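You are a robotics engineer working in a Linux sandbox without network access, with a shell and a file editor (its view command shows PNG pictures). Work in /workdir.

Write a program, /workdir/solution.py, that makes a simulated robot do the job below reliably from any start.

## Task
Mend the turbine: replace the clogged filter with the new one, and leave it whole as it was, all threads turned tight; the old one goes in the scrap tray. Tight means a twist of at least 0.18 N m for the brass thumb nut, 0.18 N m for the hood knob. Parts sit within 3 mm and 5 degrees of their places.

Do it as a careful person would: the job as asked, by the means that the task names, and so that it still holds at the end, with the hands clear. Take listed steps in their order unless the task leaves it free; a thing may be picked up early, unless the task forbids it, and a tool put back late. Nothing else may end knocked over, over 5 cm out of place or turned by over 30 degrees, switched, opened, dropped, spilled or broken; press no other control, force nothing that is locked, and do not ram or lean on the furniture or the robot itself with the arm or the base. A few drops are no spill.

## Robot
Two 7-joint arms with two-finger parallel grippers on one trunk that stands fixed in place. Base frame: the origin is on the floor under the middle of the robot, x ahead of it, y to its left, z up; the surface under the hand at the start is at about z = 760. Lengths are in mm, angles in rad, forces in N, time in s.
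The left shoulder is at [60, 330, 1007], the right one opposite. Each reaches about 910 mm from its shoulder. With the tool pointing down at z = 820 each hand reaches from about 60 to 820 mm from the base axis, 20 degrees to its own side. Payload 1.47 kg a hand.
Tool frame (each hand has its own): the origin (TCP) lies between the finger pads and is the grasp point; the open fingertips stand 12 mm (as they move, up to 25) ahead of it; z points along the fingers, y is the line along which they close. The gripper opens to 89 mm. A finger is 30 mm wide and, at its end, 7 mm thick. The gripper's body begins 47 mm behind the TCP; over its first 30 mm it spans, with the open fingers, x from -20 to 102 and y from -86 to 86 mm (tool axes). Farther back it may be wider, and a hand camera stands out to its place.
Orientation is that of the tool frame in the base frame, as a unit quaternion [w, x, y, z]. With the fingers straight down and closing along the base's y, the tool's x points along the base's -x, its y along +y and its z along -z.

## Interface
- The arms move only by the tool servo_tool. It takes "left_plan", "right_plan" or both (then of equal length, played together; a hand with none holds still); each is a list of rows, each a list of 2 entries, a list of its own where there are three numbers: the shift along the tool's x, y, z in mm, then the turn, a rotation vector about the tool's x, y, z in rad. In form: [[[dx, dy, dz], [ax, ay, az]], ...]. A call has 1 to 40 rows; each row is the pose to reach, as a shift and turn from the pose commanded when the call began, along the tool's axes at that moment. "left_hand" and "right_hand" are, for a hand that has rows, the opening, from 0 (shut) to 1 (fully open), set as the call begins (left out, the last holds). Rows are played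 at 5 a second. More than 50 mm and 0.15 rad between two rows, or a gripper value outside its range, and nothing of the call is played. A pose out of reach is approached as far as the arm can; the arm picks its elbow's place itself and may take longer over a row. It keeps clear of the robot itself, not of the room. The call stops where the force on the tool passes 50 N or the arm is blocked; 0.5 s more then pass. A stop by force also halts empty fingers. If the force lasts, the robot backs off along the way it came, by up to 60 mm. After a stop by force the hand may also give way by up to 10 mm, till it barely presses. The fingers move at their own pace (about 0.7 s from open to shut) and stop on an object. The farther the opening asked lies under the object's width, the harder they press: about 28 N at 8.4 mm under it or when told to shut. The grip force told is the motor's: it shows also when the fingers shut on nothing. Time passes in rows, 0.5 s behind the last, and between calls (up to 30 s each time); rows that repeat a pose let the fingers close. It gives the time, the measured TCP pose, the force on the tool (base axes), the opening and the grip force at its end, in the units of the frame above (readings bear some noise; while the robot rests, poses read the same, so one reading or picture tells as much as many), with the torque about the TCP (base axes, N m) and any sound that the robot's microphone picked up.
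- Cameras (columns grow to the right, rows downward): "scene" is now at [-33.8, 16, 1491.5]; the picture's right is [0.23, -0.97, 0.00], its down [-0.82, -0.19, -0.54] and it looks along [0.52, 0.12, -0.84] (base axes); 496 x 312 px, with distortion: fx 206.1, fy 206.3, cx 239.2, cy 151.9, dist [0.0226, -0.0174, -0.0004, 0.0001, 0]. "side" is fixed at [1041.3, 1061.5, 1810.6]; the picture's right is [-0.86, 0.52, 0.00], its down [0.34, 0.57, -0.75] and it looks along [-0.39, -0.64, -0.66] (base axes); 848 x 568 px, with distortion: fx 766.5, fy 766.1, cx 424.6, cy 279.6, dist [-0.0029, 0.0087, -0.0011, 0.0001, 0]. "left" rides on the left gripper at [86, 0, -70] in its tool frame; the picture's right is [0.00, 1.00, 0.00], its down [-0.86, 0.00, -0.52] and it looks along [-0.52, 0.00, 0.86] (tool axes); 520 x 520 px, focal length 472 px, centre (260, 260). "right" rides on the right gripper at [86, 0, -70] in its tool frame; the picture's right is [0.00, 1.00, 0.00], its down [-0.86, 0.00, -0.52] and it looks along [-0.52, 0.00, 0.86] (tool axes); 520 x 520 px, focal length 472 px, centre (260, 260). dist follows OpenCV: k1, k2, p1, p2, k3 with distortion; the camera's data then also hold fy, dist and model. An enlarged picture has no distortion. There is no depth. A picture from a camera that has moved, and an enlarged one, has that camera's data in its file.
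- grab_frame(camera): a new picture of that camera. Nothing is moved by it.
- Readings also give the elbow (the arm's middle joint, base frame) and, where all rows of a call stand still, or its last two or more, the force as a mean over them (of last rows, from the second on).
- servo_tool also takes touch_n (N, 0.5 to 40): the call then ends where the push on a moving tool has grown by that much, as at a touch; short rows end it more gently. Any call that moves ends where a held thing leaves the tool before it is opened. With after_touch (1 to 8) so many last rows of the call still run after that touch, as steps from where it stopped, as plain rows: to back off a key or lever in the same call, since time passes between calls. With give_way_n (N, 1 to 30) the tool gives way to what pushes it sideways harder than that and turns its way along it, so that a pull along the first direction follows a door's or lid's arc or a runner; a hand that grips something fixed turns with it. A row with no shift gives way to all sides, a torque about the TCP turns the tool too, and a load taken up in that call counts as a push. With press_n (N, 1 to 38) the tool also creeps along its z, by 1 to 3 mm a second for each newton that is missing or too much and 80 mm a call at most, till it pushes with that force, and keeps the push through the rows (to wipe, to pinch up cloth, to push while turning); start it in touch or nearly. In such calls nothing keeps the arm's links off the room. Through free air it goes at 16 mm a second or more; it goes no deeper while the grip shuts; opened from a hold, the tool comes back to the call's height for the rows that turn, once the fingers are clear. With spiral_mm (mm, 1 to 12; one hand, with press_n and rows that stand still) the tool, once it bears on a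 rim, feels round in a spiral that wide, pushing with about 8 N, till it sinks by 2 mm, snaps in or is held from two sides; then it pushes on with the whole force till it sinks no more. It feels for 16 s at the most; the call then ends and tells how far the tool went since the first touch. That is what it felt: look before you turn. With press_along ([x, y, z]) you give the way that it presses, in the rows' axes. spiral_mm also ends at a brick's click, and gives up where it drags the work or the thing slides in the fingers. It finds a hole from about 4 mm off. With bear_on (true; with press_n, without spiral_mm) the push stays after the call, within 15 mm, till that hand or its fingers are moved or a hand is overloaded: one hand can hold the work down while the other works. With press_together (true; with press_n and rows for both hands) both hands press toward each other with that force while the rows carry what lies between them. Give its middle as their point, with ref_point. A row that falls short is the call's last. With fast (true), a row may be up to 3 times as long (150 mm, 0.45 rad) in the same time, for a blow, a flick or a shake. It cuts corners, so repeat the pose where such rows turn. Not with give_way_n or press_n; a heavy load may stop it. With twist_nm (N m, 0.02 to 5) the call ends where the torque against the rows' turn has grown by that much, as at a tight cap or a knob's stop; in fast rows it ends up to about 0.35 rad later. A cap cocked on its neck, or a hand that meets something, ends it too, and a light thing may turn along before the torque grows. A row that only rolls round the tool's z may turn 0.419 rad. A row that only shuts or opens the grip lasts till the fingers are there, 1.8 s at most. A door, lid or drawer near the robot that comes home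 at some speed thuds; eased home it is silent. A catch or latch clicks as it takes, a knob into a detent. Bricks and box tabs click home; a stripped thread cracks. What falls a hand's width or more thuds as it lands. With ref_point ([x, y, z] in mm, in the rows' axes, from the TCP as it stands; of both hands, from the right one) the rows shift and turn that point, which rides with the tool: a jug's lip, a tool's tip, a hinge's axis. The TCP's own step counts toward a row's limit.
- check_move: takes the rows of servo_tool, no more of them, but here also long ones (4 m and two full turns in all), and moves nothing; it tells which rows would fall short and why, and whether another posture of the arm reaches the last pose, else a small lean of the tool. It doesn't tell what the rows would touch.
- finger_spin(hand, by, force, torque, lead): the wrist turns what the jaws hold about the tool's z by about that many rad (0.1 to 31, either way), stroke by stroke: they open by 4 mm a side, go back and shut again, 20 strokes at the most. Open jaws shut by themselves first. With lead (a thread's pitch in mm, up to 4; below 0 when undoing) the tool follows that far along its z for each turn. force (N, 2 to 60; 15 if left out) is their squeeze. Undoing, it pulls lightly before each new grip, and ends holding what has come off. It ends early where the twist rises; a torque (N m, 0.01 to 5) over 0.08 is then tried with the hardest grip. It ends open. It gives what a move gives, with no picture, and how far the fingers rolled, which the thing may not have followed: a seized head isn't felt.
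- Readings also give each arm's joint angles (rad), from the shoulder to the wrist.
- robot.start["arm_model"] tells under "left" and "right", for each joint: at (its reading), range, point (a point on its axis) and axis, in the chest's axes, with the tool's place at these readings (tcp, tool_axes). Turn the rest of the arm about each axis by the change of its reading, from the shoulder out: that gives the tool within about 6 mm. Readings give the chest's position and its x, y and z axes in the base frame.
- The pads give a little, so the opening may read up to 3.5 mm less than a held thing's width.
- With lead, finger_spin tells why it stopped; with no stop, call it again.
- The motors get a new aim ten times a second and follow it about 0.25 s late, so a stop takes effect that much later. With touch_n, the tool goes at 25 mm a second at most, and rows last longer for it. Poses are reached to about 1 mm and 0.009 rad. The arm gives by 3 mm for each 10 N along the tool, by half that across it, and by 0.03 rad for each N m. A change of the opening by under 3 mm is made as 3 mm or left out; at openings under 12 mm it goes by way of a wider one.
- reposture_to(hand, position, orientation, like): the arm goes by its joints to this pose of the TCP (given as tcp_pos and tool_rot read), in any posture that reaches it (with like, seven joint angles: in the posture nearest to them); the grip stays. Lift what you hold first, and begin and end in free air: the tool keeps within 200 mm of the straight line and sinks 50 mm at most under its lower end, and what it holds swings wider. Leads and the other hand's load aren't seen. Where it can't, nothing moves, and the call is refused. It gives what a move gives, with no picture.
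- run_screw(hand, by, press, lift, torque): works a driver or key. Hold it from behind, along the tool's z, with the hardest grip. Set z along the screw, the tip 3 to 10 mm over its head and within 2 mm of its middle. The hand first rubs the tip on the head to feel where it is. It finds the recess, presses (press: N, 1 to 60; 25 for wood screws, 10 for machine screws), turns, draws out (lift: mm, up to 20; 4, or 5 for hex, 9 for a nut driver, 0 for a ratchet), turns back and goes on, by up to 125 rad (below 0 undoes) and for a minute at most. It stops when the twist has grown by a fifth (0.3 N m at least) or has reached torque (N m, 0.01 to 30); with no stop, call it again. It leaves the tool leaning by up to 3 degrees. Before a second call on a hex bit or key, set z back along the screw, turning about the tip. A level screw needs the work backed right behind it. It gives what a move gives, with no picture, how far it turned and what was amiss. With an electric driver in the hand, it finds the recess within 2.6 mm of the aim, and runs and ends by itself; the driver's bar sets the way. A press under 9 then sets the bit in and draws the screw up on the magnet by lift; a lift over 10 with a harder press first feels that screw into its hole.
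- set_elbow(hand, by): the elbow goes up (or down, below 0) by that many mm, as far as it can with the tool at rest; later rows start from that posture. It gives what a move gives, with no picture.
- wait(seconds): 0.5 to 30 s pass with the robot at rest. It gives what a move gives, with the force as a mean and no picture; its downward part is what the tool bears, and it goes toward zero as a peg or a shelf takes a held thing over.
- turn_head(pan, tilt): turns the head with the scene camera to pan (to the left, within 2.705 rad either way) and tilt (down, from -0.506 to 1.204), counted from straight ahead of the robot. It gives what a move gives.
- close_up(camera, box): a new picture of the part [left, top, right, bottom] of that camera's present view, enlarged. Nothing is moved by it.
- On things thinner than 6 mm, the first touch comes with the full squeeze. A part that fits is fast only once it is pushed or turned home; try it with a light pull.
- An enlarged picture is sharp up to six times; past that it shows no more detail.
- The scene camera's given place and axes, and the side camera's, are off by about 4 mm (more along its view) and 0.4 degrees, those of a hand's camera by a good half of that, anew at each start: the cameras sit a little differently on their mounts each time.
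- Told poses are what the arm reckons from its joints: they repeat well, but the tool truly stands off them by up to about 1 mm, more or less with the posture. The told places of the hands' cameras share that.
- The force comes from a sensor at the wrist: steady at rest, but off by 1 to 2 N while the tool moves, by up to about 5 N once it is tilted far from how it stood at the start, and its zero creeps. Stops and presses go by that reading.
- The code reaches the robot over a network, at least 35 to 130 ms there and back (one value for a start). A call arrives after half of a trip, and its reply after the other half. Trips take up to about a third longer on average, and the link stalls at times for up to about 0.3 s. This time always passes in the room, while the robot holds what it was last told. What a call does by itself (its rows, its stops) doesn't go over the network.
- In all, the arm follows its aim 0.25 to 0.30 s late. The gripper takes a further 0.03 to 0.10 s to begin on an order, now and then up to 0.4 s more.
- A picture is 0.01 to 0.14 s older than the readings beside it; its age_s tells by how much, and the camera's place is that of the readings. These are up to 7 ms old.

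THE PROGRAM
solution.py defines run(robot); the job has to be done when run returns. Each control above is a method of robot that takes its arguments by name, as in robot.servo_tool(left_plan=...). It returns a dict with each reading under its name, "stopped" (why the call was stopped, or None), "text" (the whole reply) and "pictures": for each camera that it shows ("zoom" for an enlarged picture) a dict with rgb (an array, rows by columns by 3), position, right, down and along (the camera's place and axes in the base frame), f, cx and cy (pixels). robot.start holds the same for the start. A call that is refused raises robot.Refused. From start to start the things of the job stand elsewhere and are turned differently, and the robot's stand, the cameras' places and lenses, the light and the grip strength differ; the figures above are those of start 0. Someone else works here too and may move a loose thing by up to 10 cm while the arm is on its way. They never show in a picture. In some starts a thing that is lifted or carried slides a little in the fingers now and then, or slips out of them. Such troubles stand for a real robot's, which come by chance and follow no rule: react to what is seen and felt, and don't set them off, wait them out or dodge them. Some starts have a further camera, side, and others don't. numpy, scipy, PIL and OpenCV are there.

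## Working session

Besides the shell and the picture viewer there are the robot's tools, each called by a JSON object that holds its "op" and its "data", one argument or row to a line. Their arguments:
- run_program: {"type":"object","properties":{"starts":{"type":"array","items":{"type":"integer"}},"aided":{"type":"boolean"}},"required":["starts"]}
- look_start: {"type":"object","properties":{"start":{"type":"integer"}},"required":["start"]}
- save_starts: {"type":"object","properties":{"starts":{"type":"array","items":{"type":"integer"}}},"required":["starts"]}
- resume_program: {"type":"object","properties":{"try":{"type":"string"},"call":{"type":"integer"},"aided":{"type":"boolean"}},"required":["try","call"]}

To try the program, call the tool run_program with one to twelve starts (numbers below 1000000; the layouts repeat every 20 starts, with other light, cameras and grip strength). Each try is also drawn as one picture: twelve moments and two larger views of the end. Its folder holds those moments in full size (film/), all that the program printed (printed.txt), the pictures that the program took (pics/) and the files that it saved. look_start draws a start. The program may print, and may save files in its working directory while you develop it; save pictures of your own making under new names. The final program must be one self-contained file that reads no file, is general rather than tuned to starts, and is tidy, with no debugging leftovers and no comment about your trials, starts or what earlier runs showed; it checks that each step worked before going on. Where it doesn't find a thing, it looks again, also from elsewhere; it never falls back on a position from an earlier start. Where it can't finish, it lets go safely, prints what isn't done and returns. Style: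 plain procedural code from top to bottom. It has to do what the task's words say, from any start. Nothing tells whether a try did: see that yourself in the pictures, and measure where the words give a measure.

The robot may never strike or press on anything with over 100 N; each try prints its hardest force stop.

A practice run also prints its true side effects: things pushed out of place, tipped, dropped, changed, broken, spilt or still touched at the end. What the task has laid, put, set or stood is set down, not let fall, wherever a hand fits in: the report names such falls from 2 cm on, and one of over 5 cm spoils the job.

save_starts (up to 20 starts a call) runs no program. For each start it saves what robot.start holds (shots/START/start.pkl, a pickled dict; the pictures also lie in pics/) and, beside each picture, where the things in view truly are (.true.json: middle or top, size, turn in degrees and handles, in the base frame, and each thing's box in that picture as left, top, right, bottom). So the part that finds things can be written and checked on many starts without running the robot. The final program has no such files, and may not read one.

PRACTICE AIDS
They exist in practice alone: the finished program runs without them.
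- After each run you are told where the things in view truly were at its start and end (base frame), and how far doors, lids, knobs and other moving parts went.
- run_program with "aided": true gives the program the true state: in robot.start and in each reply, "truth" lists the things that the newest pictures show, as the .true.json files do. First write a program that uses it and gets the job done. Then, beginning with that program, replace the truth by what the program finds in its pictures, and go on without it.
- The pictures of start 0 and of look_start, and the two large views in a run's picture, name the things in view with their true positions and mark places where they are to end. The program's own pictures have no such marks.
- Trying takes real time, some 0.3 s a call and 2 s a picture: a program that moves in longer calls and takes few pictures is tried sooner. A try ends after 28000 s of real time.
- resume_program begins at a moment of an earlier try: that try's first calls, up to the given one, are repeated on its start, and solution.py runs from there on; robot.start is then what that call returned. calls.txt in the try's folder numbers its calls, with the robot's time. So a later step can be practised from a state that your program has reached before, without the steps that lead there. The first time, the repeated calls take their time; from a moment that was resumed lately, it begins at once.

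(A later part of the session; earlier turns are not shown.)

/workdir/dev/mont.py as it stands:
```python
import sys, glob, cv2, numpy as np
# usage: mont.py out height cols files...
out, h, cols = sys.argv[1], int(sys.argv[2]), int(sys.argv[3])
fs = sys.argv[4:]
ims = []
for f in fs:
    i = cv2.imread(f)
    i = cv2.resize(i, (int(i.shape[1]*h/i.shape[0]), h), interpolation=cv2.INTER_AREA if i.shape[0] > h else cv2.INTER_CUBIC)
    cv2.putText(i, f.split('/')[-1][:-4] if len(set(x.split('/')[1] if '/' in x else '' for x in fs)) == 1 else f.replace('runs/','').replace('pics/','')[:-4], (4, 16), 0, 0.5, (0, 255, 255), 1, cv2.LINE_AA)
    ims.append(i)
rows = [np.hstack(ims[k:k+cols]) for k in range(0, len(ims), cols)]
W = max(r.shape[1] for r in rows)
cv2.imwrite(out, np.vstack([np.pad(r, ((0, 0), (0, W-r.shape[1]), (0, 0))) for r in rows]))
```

View /workdir/v1.png

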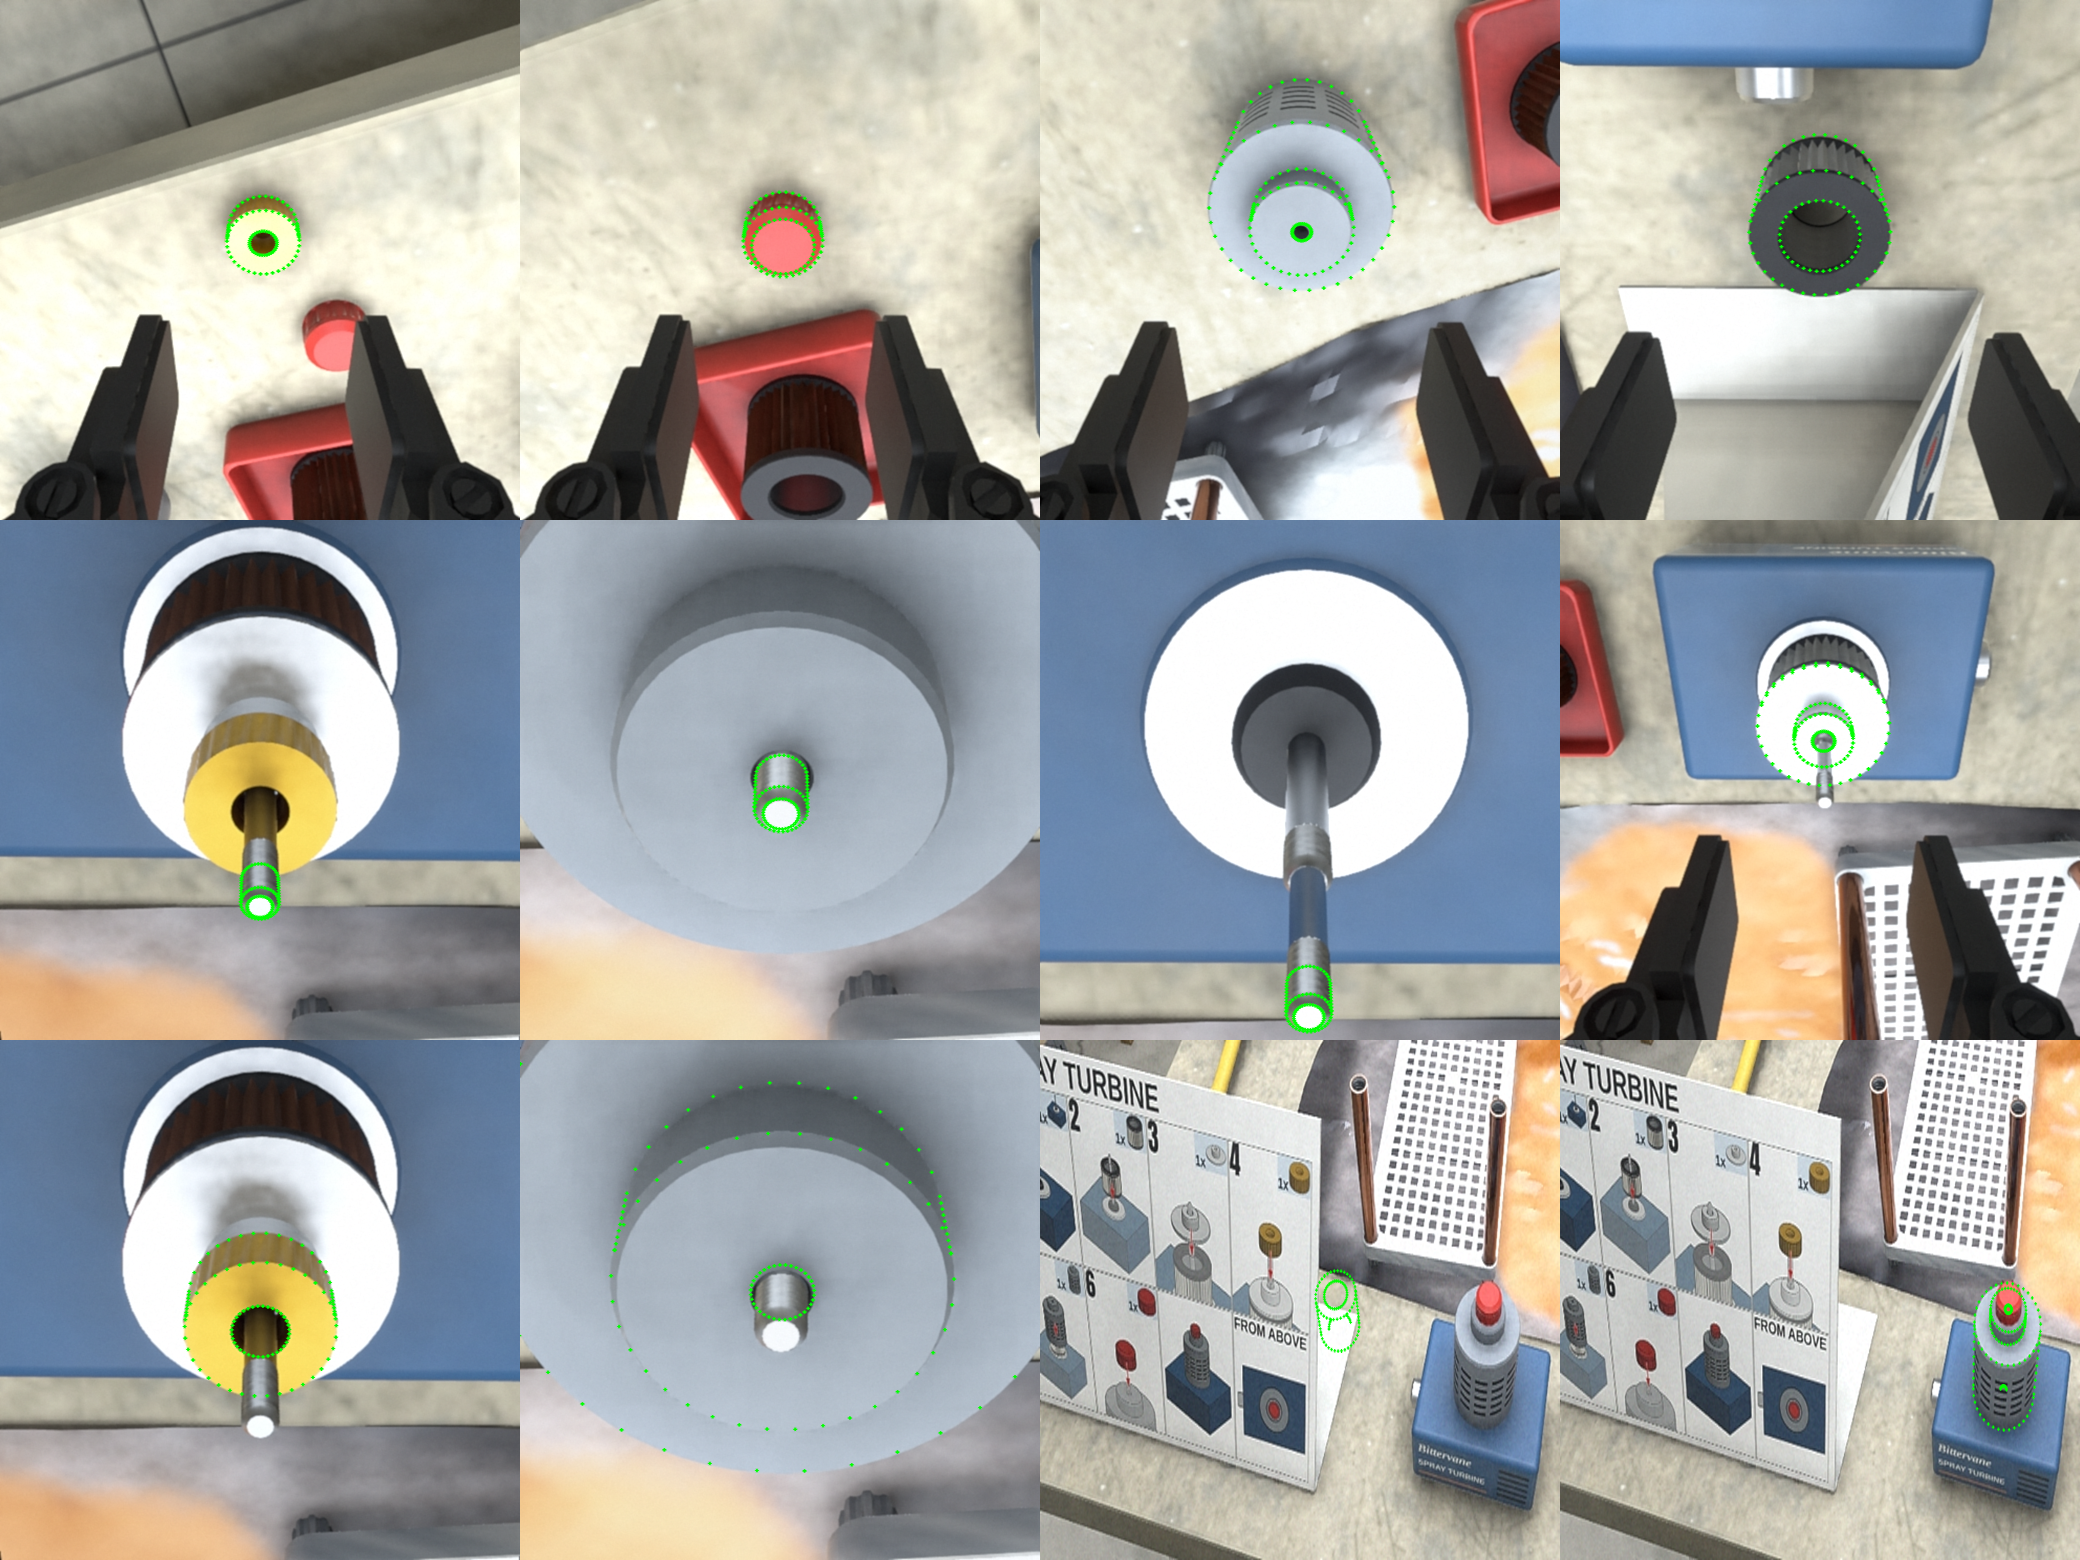

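```bash
cd /workdir; cat > dev/e3.py <<'E'
import numpy as np, cv2, json
from scipy.spatial.transform import Rotation
SH={'left':np.array([60.,330,1007]),'right':np.array([60.,-330,1007])}
def att(b): return Rotation.from_euler('z',b).as_matrix()@np.diag([1.,-1,-1])
def run(robot):
    r=robot.start; plans={}
    for h,s in (('left',1),('right',-1)):
        p0=np.array(r[h+'_tcp_pos']); q=r[h+'_tool_rot']; R0=Rotation.from_quat([*q[1:],q[0]]).as_matrix()
        p1=np.array([270.,s*520,1200]); b0=-s*np.pi; b1=np.arctan2(p1[1]-SH[h][1],p1[0]-SH[h][0])
        plans[h+'_plan']=[[(R0.T@(p1-p0)*t).tolist(),Rotation.from_matrix(R0.T@att(b0+(b1-b0)*t)).as_rotvec().tolist()] for t in np.arange(1,31)/30]
    T={t['name']:t for t in r['truth']}
    k=np.array(T['hood knob']['centre'],float)
    r=robot.servo_tool(**plans)
    f=open('log.txt','w'); print(r['text'],file=f)
    robot.turn_head(pan=float(np.arctan2(k[1]+80,k[0])),tilt=0.9)
    g=robot.grab_frame(camera='scene'); c=g['pictures']['scene']; tr=list(g['truth'])
    robot.close_up(camera='scene',box=[0,0,496,312])
    def zoom(pts):
        d=np.array(pts,float)-c['position']; z=d@c['along']; u=c['cx']+c['f']*(d@c['right'])/z; v=c['cy']+c['f']*(d@c['down'])/z
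        return robot.close_up(camera='scene',box=[int(max(0,u.min())),int(max(0,v.min())),int(min(496,u.max())),int(min(312,v.max()))])
    box=lambda x,y,z:[(k[0]+a,k[1]+b,c_) for a in x for b in y for c_ in z]
    tr+=zoom(box((-200,120),(-280,260),(760,900)))['truth']
    tr+=zoom(box((-200,150),(100,660),(760,1030)))['truth']
    tr+=zoom(box((-250,200),(-600,260),(760,)))['truth']
    json.dump({t['name']:t for t in tr if 'centre' in t},open('truth.json','w'))
E
cp dev/e3.py solution.py
```

```text
(no output)
```

{"op": "run_program", "data": {
  "starts": [40,41,42,43,44,45,46,47,48,49],
  "aided": true
}}

```text
start 40: the program ran to its end; ended at 8 s after 7 calls; force stops 0; side effects: none; picture: runs/013_start40/film.png
truly, at the start (base frame, mm): new filter middle [409.0, 217.0, 782.0], turned 162.0 degrees; filter hood middle [425.0, 70.0, 884.0], turned -90.0 degrees; hood knob middle [425.0, 70.0, 942.0], turned -90.0 degrees; scrap tray top [440.0, -120.0, 764.0], turned -90.0 degrees; rack pole middle [584.0, 268.0, 874.0], turned -152.0 degrees; spray turbine leaflet middle [419.0, 480.0, 893.0], turned -90.0 degrees; rack pole middle [598.0, 93.0, 874.0], turned 161.0 degrees; spray turbine middle [425.0, 77.0, 851.0], turned -90.0 degrees; scrap tray middle [440.0, -120.0, 772.0], turned -90.0 degrees
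truly, at the end (base frame, mm): new filter middle [409.0, 217.0, 782.0], turned 162.0 degrees; filter hood middle [425.0, 70.0, 884.0], turned -90.0 degrees; hood knob middle [425.0, 70.0, 942.0], turned -90.0 degrees; scrap tray top [440.0, -120.0, 764.0], turned -90.0 degrees; spray turbine leaflet middle [419.0, 480.0, 893.0], turned -90.0 degrees

start 41: the program ran to its end; ended at 9 s after 7 calls; force stops 0; side effects: none; picture: runs/013_start41/film.png
truly, at the start (base frame, mm): new filter middle [409.0, 151.0, 782.0], turned -35.0 degrees; filter hood middle [525.0, 70.0, 884.0], turned -90.0 degrees; hood knob middle [525.0, 70.0, 942.0], turned -90.0 degrees; scrap tray top [540.0, -120.0, 764.0], turned -90.0 degrees; spray turbine leaflet middle [478.0, 423.0, 893.0], turned -93.0 degrees; rack pole middle [684.0, 268.0, 874.0], turned -152.0 degrees; spray turbine middle [525.0, 77.0, 851.0], turned -90.0 degrees
truly, at the end (base frame, mm): new filter middle [409.0, 151.0, 782.0], turned -35.0 degrees; filter hood middle [525.0, 70.0, 884.0], turned -90.0 degrees; hood knob middle [525.0, 70.0, 942.0], turned -90.0 degrees; scrap tray top [540.0, -120.0, 764.0], turned -90.0 degrees; spray turbine leaflet middle [478.0, 423.0, 893.0], turned -93.0 degrees

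start 42: the program ran to its end; ended at 8 s after 7 calls; force stops 0; side effects: none; picture: runs/013_start42/film.png
truly, at the start (base frame, mm): new filter middle [412.0, 164.0, 782.0], turned 92.0 degrees; filter hood middle [525.0, 70.0, 884.0], turned -90.0 degrees; hood knob middle [525.0, 70.0, 942.0], turned -90.0 degrees; scrap tray top [540.0, -120.0, 764.0], turned -90.0 degrees; spray turbine middle [525.0, 77.0, 851.0], turned -90.0 degrees; spray turbine leaflet middle [485.0, 427.0, 893.0], turned -88.0 degrees; scrap tray middle [540.0, -120.0, 772.0], turned -90.0 degrees
truly, at the end (base frame, mm): new filter middle [412.0, 164.0, 782.0], turned 92.0 degrees; filter hood middle [525.0, 70.0, 884.0], turned -90.0 degrees; hood knob middle [525.0, 70.0, 942.0], turned -90.0 degrees; scrap tray top [540.0, -120.0, 764.0], turned -90.0 degrees; spray turbine leaflet middle [485.0, 427.0, 893.0], turned -88.0 degrees

start 43: the program ran to its end; ended at 8 s after 7 calls; force stops 0; side effects: none; picture: runs/013_start43/film.png
truly, at the start (base frame, mm): new filter middle [448.0, -63.0, 782.0], turned 114.0 degrees; filter hood middle [575.0, -80.0, 884.0], turned -90.0 degrees; hood knob middle [575.0, -80.0, 942.0], turned -90.0 degrees; scrap tray top [590.0, -270.0, 764.0], turned -90.0 degrees
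truly, at the end (base frame, mm): new filter middle [448.0, -63.0, 782.0], turned 114.0 degrees; filter hood middle [575.0, -80.0, 884.0], turned -90.0 degrees; hood knob middle [575.0, -80.0, 942.0], turned -90.0 degrees; scrap tray top [590.0, -270.0, 764.0], turned -90.0 degrees

start 44: the program ran to its end; ended at 8 s after 7 calls; force stops 0; side effects: none; picture: runs/013_start44/film.png
truly, at the start (base frame, mm): new filter middle [452.0, 84.0, 782.0], turned -172.0 degrees; filter hood middle [575.0, 70.0, 884.0], turned -90.0 degrees; hood knob middle [575.0, 70.0, 942.0], turned -90.0 degrees; scrap tray top [590.0, -120.0, 764.0], turned -90.0 degrees; scrap tray middle [590.0, -120.0, 772.0], turned -90.0 degrees
truly, at the end (base frame, mm): new filter middle [452.0, 84.0, 782.0], turned -172.0 degrees; filter hood middle [575.0, 70.0, 884.0], turned -90.0 degrees; hood knob middle [575.0, 70.0, 942.0], turned -90.0 degrees; scrap tray top [590.0, -120.0, 764.0], turned -90.0 degrees

start 45: the program ran to its end; ended at 9 s after 7 calls; force stops 0; side effects: none; picture: runs/013_start45/film.png
truly, at the start (base frame, mm): new filter middle [355.0, 54.0, 782.0], turned 122.0 degrees; filter hood middle [475.0, -30.0, 884.0], turned -90.0 degrees; hood knob middle [475.0, -30.0, 942.0], turned -90.0 degrees; scrap tray top [490.0, -220.0, 764.0], turned -90.0 degrees; spray turbine middle [475.0, -23.0, 851.0], turned -90.0 degrees; scrap tray middle [490.0, -220.0, 772.0], turned -90.0 degrees; rack pole middle [648.0, -8.0, 874.0], turned 161.0 degrees; rack pole middle [634.0, 168.0, 874.0], turned -152.0 degrees
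truly, at the end (base frame, mm): new filter middle [355.0, 54.0, 782.0], turned 122.0 degrees; filter hood middle [475.0, -30.0, 884.0], turned -90.0 degrees; hood knob middle [475.0, -30.0, 942.0], turned -90.0 degrees; scrap tray top [490.0, -220.0, 764.0], turned -90.0 degrees; spray turbine leaflet middle [463.0, 348.0, 893.0], turned -82.0 degrees

start 46: the program ran to its end; ended at 8 s after 7 calls; force stops 0; side effects: none; picture: runs/013_start46/film.png
truly, at the start (base frame, mm): new filter middle [352.0, -114.0, 782.0], turned 174.0 degrees; filter hood middle [475.0, -30.0, 884.0], turned -90.0 degrees; hood knob middle [475.0, -30.0, 942.0], turned -90.0 degrees; scrap tray top [490.0, -220.0, 764.0], turned -90.0 degrees; spray turbine middle [475.0, -23.0, 851.0], turned -90.0 degrees; rack pole middle [648.0, -7.0, 874.0], turned 161.0 degrees; rack pole middle [634.0, 168.0, 874.0], turned -152.0 degrees
truly, at the end (base frame, mm): new filter middle [352.0, -114.0, 782.0], turned 174.0 degrees; filter hood middle [475.0, -30.0, 884.0], turned -90.0 degrees; hood knob middle [475.0, -30.0, 942.0], turned -90.0 degrees; scrap tray top [490.0, -220.0, 764.0], turned -90.0 degrees; spray turbine leaflet middle [429.0, 367.0, 893.0], turned -85.0 degrees

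start 47: the program ran to its end; ended at 9 s after 7 calls; force stops 0; side effects: none; picture: runs/013_start47/film.png
truly, at the start (base frame, mm): new filter middle [371.0, -70.0, 782.0], turned 116.0 degrees; filter hood middle [525.0, -80.0, 884.0], turned -90.0 degrees; hood knob middle [525.0, -80.0, 942.0], turned -90.0 degrees; scrap tray top [540.0, -270.0, 764.0], turned -90.0 degrees; spray turbine middle [525.0, -73.0, 851.0], turned -90.0 degrees
truly, at the end (base frame, mm): new filter middle [371.0, -70.0, 782.0], turned 116.0 degrees; filter hood middle [525.0, -80.0, 884.0], turned -90.0 degrees; hood knob middle [525.0, -80.0, 942.0], turned -90.0 degrees; scrap tray top [540.0, -270.0, 764.0], turned -90.0 degrees

start 48: the program ran to its end; ended at 8 s after 7 calls; force stops 0; side effects: none; picture: runs/013_start48/film.png
truly, at the start (base frame, mm): new filter middle [399.0, 109.0, 782.0], turned -42.0 degrees; filter hood middle [525.0, 20.0, 884.0], turned -90.0 degrees; hood knob middle [525.0, 20.0, 942.0], turned -90.0 degrees; scrap tray top [540.0, -170.0, 764.0], turned -90.0 degrees
truly, at the end (base frame, mm): new filter middle [399.0, 109.0, 782.0], turned -42.0 degrees; filter hood middle [525.0, 20.0, 884.0], turned -90.0 degrees; hood knob middle [525.0, 20.0, 942.0], turned -90.0 degrees; scrap tray top [540.0, -170.0, 764.0], turned -90.0 degrees

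start 49: the program ran to its end; ended at 8 s after 7 calls; force stops 0; side effects: none; picture: runs/013_start49/film.png
truly, at the start (base frame, mm): new filter middle [414.0, 117.0, 782.0], turned -166.0 degrees; filter hood middle [525.0, 20.0, 884.0], turned -90.0 degrees; hood knob middle [525.0, 20.0, 942.0], turned -90.0 degrees; scrap tray top [540.0, -170.0, 764.0], turned -90.0 degrees; spray turbine middle [525.0, 27.0, 851.0], turned -90.0 degrees; rack pole middle [684.0, 218.0, 874.0], turned -152.0 degrees; spray turbine leaflet middle [524.0, 399.0, 893.0], turned -92.0 degrees; rack pole middle [698.0, 42.0, 874.0], turned 161.0 degrees
truly, at the end (base frame, mm): new filter middle [414.0, 117.0, 782.0], turned -166.0 degrees; filter hood middle [525.0, 20.0, 884.0], turned -90.0 degrees; hood knob middle [525.0, 20.0, 942.0], turned -90.0 degrees; scrap tray top [540.0, -170.0, 764.0], turned -90.0 degrees
```

{"op": "run_program", "data": {
  "starts": [50,51,52,53,54,55,56,57,58,59],
  "aided": true
}}

```text
start 50: the program ran to its end; ended at 8 s after 7 calls; force stops 0; side effects: none; picture: runs/014_start50/film.png
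truly, at the start (base frame, mm): new filter middle [365.0, 70.0, 782.0], turned -93.0 degrees; filter hood middle [475.0, 120.0, 884.0], turned -90.0 degrees; hood knob middle [475.0, 120.0, 942.0], turned -90.0 degrees; scrap tray top [490.0, -70.0, 764.0], turned -90.0 degrees; spray turbine middle [475.0, 127.0, 851.0], turned -90.0 degrees
truly, at the end (base frame, mm): new filter middle [365.0, 70.0, 782.0], turned -93.0 degrees; filter hood middle [475.0, 120.0, 884.0], turned -90.0 degrees; hood knob middle [475.0, 120.0, 942.0], turned -90.0 degrees; scrap tray top [490.0, -70.0, 764.0], turned -90.0 degrees; spray turbine leaflet middle [444.0, 508.0, 893.0], turned -88.0 degrees

start 51: the program ran to its end; ended at 9 s after 7 calls; force stops 0; side effects: none; picture: runs/014_start51/film.png
truly, at the start (base frame, mm): new filter middle [462.0, -10.0, 782.0], turned 111.0 degrees; filter hood middle [575.0, -30.0, 884.0], turned -90.0 degrees; hood knob middle [575.0, -30.0, 942.0], turned -90.0 degrees; scrap tray top [590.0, -220.0, 764.0], turned -90.0 degrees; spray turbine middle [575.0, -23.0, 851.0], turned -90.0 degrees; spray turbine leaflet middle [575.0, 311.0, 893.0], turned -96.0 degrees
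truly, at the end (base frame, mm): new filter middle [462.0, -10.0, 782.0], turned 111.0 degrees; filter hood middle [575.0, -30.0, 884.0], turned -90.0 degrees; hood knob middle [575.0, -30.0, 942.0], turned -90.0 degrees; scrap tray top [590.0, -220.0, 764.0], turned -90.0 degrees

start 52: the program ran to its end; ended at 8 s after 7 calls; force stops 0; side effects: none; picture: runs/014_start52/film.png
truly, at the start (base frame, mm): new filter middle [406.0, 54.0, 782.0], turned -3.0 degrees; filter hood middle [525.0, 20.0, 884.0], turned -90.0 degrees; hood knob middle [525.0, 20.0, 942.0], turned -90.0 degrees; scrap tray top [540.0, -170.0, 764.0], turned -90.0 degrees; spray turbine middle [525.0, 27.0, 851.0], turned -90.0 degrees; rack pole middle [684.0, 218.0, 874.0], turned -152.0 degrees; rack pole middle [698.0, 42.0, 874.0], turned 161.0 degrees; scrap tray middle [540.0, -170.0, 772.0], turned -90.0 degrees
truly, at the end (base frame, mm): new filter middle [406.0, 54.0, 782.0], turned -3.0 degrees; filter hood middle [525.0, 20.0, 884.0], turned -90.0 degrees; hood knob middle [525.0, 20.0, 942.0], turned -90.0 degrees; scrap tray top [540.0, -170.0, 764.0], turned -90.0 degrees; spray turbine leaflet middle [491.0, 440.0, 893.0], turned -90.0 degrees

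start 53: the program ran to its end; ended at 8 s after 7 calls; force stops 0; side effects: none; picture: runs/014_start53/film.png
truly, at the start (base frame, mm): new filter middle [453.0, 220.0, 782.0], turned 178.0 degrees; filter hood middle [475.0, 70.0, 884.0], turned -90.0 degrees; hood knob middle [475.0, 70.0, 942.0], turned -90.0 degrees; scrap tray top [490.0, -120.0, 764.0], turned -90.0 degrees; scrap tray middle [490.0, -120.0, 772.0], turned -90.0 degrees; spray turbine middle [475.0, 77.0, 851.0], turned -90.0 degrees
truly, at the end (base frame, mm): new filter middle [453.0, 220.0, 782.0], turned 178.0 degrees; filter hood middle [475.0, 70.0, 884.0], turned -90.0 degrees; hood knob middle [475.0, 70.0, 942.0], turned -90.0 degrees; scrap tray top [490.0, -120.0, 764.0], turned -90.0 degrees; spray turbine leaflet middle [476.0, 480.0, 893.0], turned -94.0 degrees

start 54: the program ran to its end; ended at 8 s after 7 calls; force stops 0; side effects: none; picture: runs/014_start54/film.png
truly, at the start (base frame, mm): new filter middle [400.0, 72.0, 782.0], turned -37.0 degrees; filter hood middle [525.0, -30.0, 884.0], turned -90.0 degrees; hood knob middle [525.0, -30.0, 942.0], turned -90.0 degrees; scrap tray top [540.0, -220.0, 764.0], turned -90.0 degrees; spray turbine middle [525.0, -23.0, 851.0], turned -90.0 degrees; rack pole middle [684.0, 168.0, 874.0], turned -152.0 degrees; spray turbine leaflet middle [543.0, 377.0, 893.0], turned -91.0 degrees; rack pole middle [698.0, -8.0, 874.0], turned 161.0 degrees
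truly, at the end (base frame, mm): new filter middle [400.0, 72.0, 782.0], turned -37.0 degrees; filter hood middle [525.0, -30.0, 884.0], turned -90.0 degrees; hood knob middle [525.0, -30.0, 942.0], turned -90.0 degrees; scrap tray top [540.0, -220.0, 764.0], turned -90.0 degrees

start 55: the program ran to its end; ended at 8 s after 7 calls; force stops 0; side effects: none; picture: runs/014_start55/film.png
truly, at the start (base frame, mm): new filter middle [504.0, 37.0, 782.0], turned 19.0 degrees; filter hood middle [625.0, -80.0, 884.0], turned -90.0 degrees; hood knob middle [625.0, -80.0, 942.0], turned -90.0 degrees; scrap tray top [640.0, -270.0, 764.0], turned -90.0 degrees; spray turbine leaflet middle [589.0, 332.0, 893.0], turned -91.0 degrees
truly, at the end (base frame, mm): new filter middle [504.0, 37.0, 782.0], turned 19.0 degrees; filter hood middle [625.0, -80.0, 884.0], turned -90.0 degrees; hood knob middle [625.0, -80.0, 942.0], turned -90.0 degrees; scrap tray top [640.0, -270.0, 764.0], turned -90.0 degrees

start 56: the program ran to its end; ended at 8 s after 7 calls; force stops 0; side effects: none; picture: runs/014_start56/film.png
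truly, at the start (base frame, mm): new filter middle [506.0, -10.0, 782.0], turned -23.0 degrees; filter hood middle [625.0, -30.0, 884.0], turned -90.0 degrees; hood knob middle [625.0, -30.0, 942.0], turned -90.0 degrees; scrap tray top [640.0, -220.0, 764.0], turned -90.0 degrees
truly, at the end (base frame, mm): new filter middle [506.0, -10.0, 782.0], turned -23.0 degrees; filter hood middle [625.0, -30.0, 884.0], turned -90.0 degrees; hood knob middle [625.0, -30.0, 942.0], turned -90.0 degrees; scrap tray top [640.0, -220.0, 764.0], turned -90.0 degrees

start 57: the program ran to its end; ended at 8 s after 7 calls; force stops 0; side effects: none; picture: runs/014_start57/film.png
truly, at the start (base frame, mm): new filter middle [462.0, 116.0, 782.0], turned -114.0 degrees; filter hood middle [525.0, -30.0, 884.0], turned -90.0 degrees; hood knob middle [525.0, -30.0, 942.0], turned -90.0 degrees; scrap tray top [540.0, -220.0, 764.0], turned -90.0 degrees; spray turbine middle [525.0, -23.0, 851.0], turned -90.0 degrees; rack pole middle [684.0, 168.0, 874.0], turned -152.0 degrees
truly, at the end (base frame, mm): new filter middle [462.0, 116.0, 782.0], turned -114.0 degrees; filter hood middle [525.0, -30.0, 884.0], turned -90.0 degrees; hood knob middle [525.0, -30.0, 942.0], turned -90.0 degrees; scrap tray top [540.0, -220.0, 764.0], turned -90.0 degrees; spray turbine leaflet middle [495.0, 381.0, 893.0], turned -90.0 degrees

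start 58: the program ran to its end; ended at 8 s after 7 calls; force stops 0; side effects: none; picture: runs/014_start58/film.png
truly, at the start (base frame, mm): new filter middle [447.0, 224.0, 782.0], turned -1.0 degrees; filter hood middle [575.0, 120.0, 884.0], turned -90.0 degrees; hood knob middle [575.0, 120.0, 942.0], turned -90.0 degrees; scrap tray top [590.0, -70.0, 764.0], turned -90.0 degrees
truly, at the end (base frame, mm): new filter middle [447.0, 224.0, 782.0], turned -1.0 degrees; filter hood middle [575.0, 120.0, 884.0], turned -90.0 degrees; hood knob middle [575.0, 120.0, 942.0], turned -90.0 degrees; scrap tray top [590.0, -70.0, 764.0], turned -90.0 degrees

start 59: the program ran to its end; ended at 9 s after 7 calls; force stops 0; side effects: none; picture: runs/014_start59/film.png
truly, at the start (base frame, mm): new filter middle [408.0, 113.0, 782.0], turned 32.0 degrees; filter hood middle [525.0, 70.0, 884.0], turned -90.0 degrees; hood knob middle [525.0, 70.0, 942.0], turned -90.0 degrees; scrap tray top [540.0, -120.0, 764.0], turned -90.0 degrees; spray turbine middle [525.0, 77.0, 851.0], turned -90.0 degrees; spray turbine leaflet middle [487.0, 423.0, 893.0], turned -96.0 degrees
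truly, at the end (base frame, mm): new filter middle [408.0, 113.0, 782.0], turned 32.0 degrees; filter hood middle [525.0, 70.0, 884.0], turned -90.0 degrees; hood knob middle [525.0, 70.0, 942.0], turned -90.0 degrees; scrap tray top [540.0, -120.0, 764.0], turned -90.0 degrees; spray turbine leaflet middle [487.0, 423.0, 893.0], turned -96.0 degrees
```

```bash
cd /workdir; ls runs/013_start40/pics; grep -o "joint angles[^]]*]" runs/013_start4[01]/log.txt; python3 dev/mont.py v1.png 312 4 runs/013_start4[0138]/pics/*.png
```

```text
000_left.json
000_left.png
000_right.json
000_right.png
000_scene.json
000_scene.png
000_side.json
000_side.png
004_scene.json
004_scene.png
005_zoom.json
005_zoom.png
006_zoom.json
006_zoom.png
007_zoom.json
007_zoom.png
008_zoom.json
008_zoom.png
runs/013_start40/log.txt:joint angles: [0.108, -0.653, -0.456, 1.84, -0.283, 1.888, 0.377]
runs/013_start40/log.txt:joint angles: [-0.379, -0.555, -0.211, 1.848, -0.11, 1.836, 0.145]
runs/013_start41/log.txt:joint angles: [0.049, -0.635, -0.431, 1.84, -0.262, 1.88, 0.346]
runs/013_start41/log.txt:joint angles: [-0.066, -0.611, -0.377, 1.848, -0.22, 1.861, 0.293]
```

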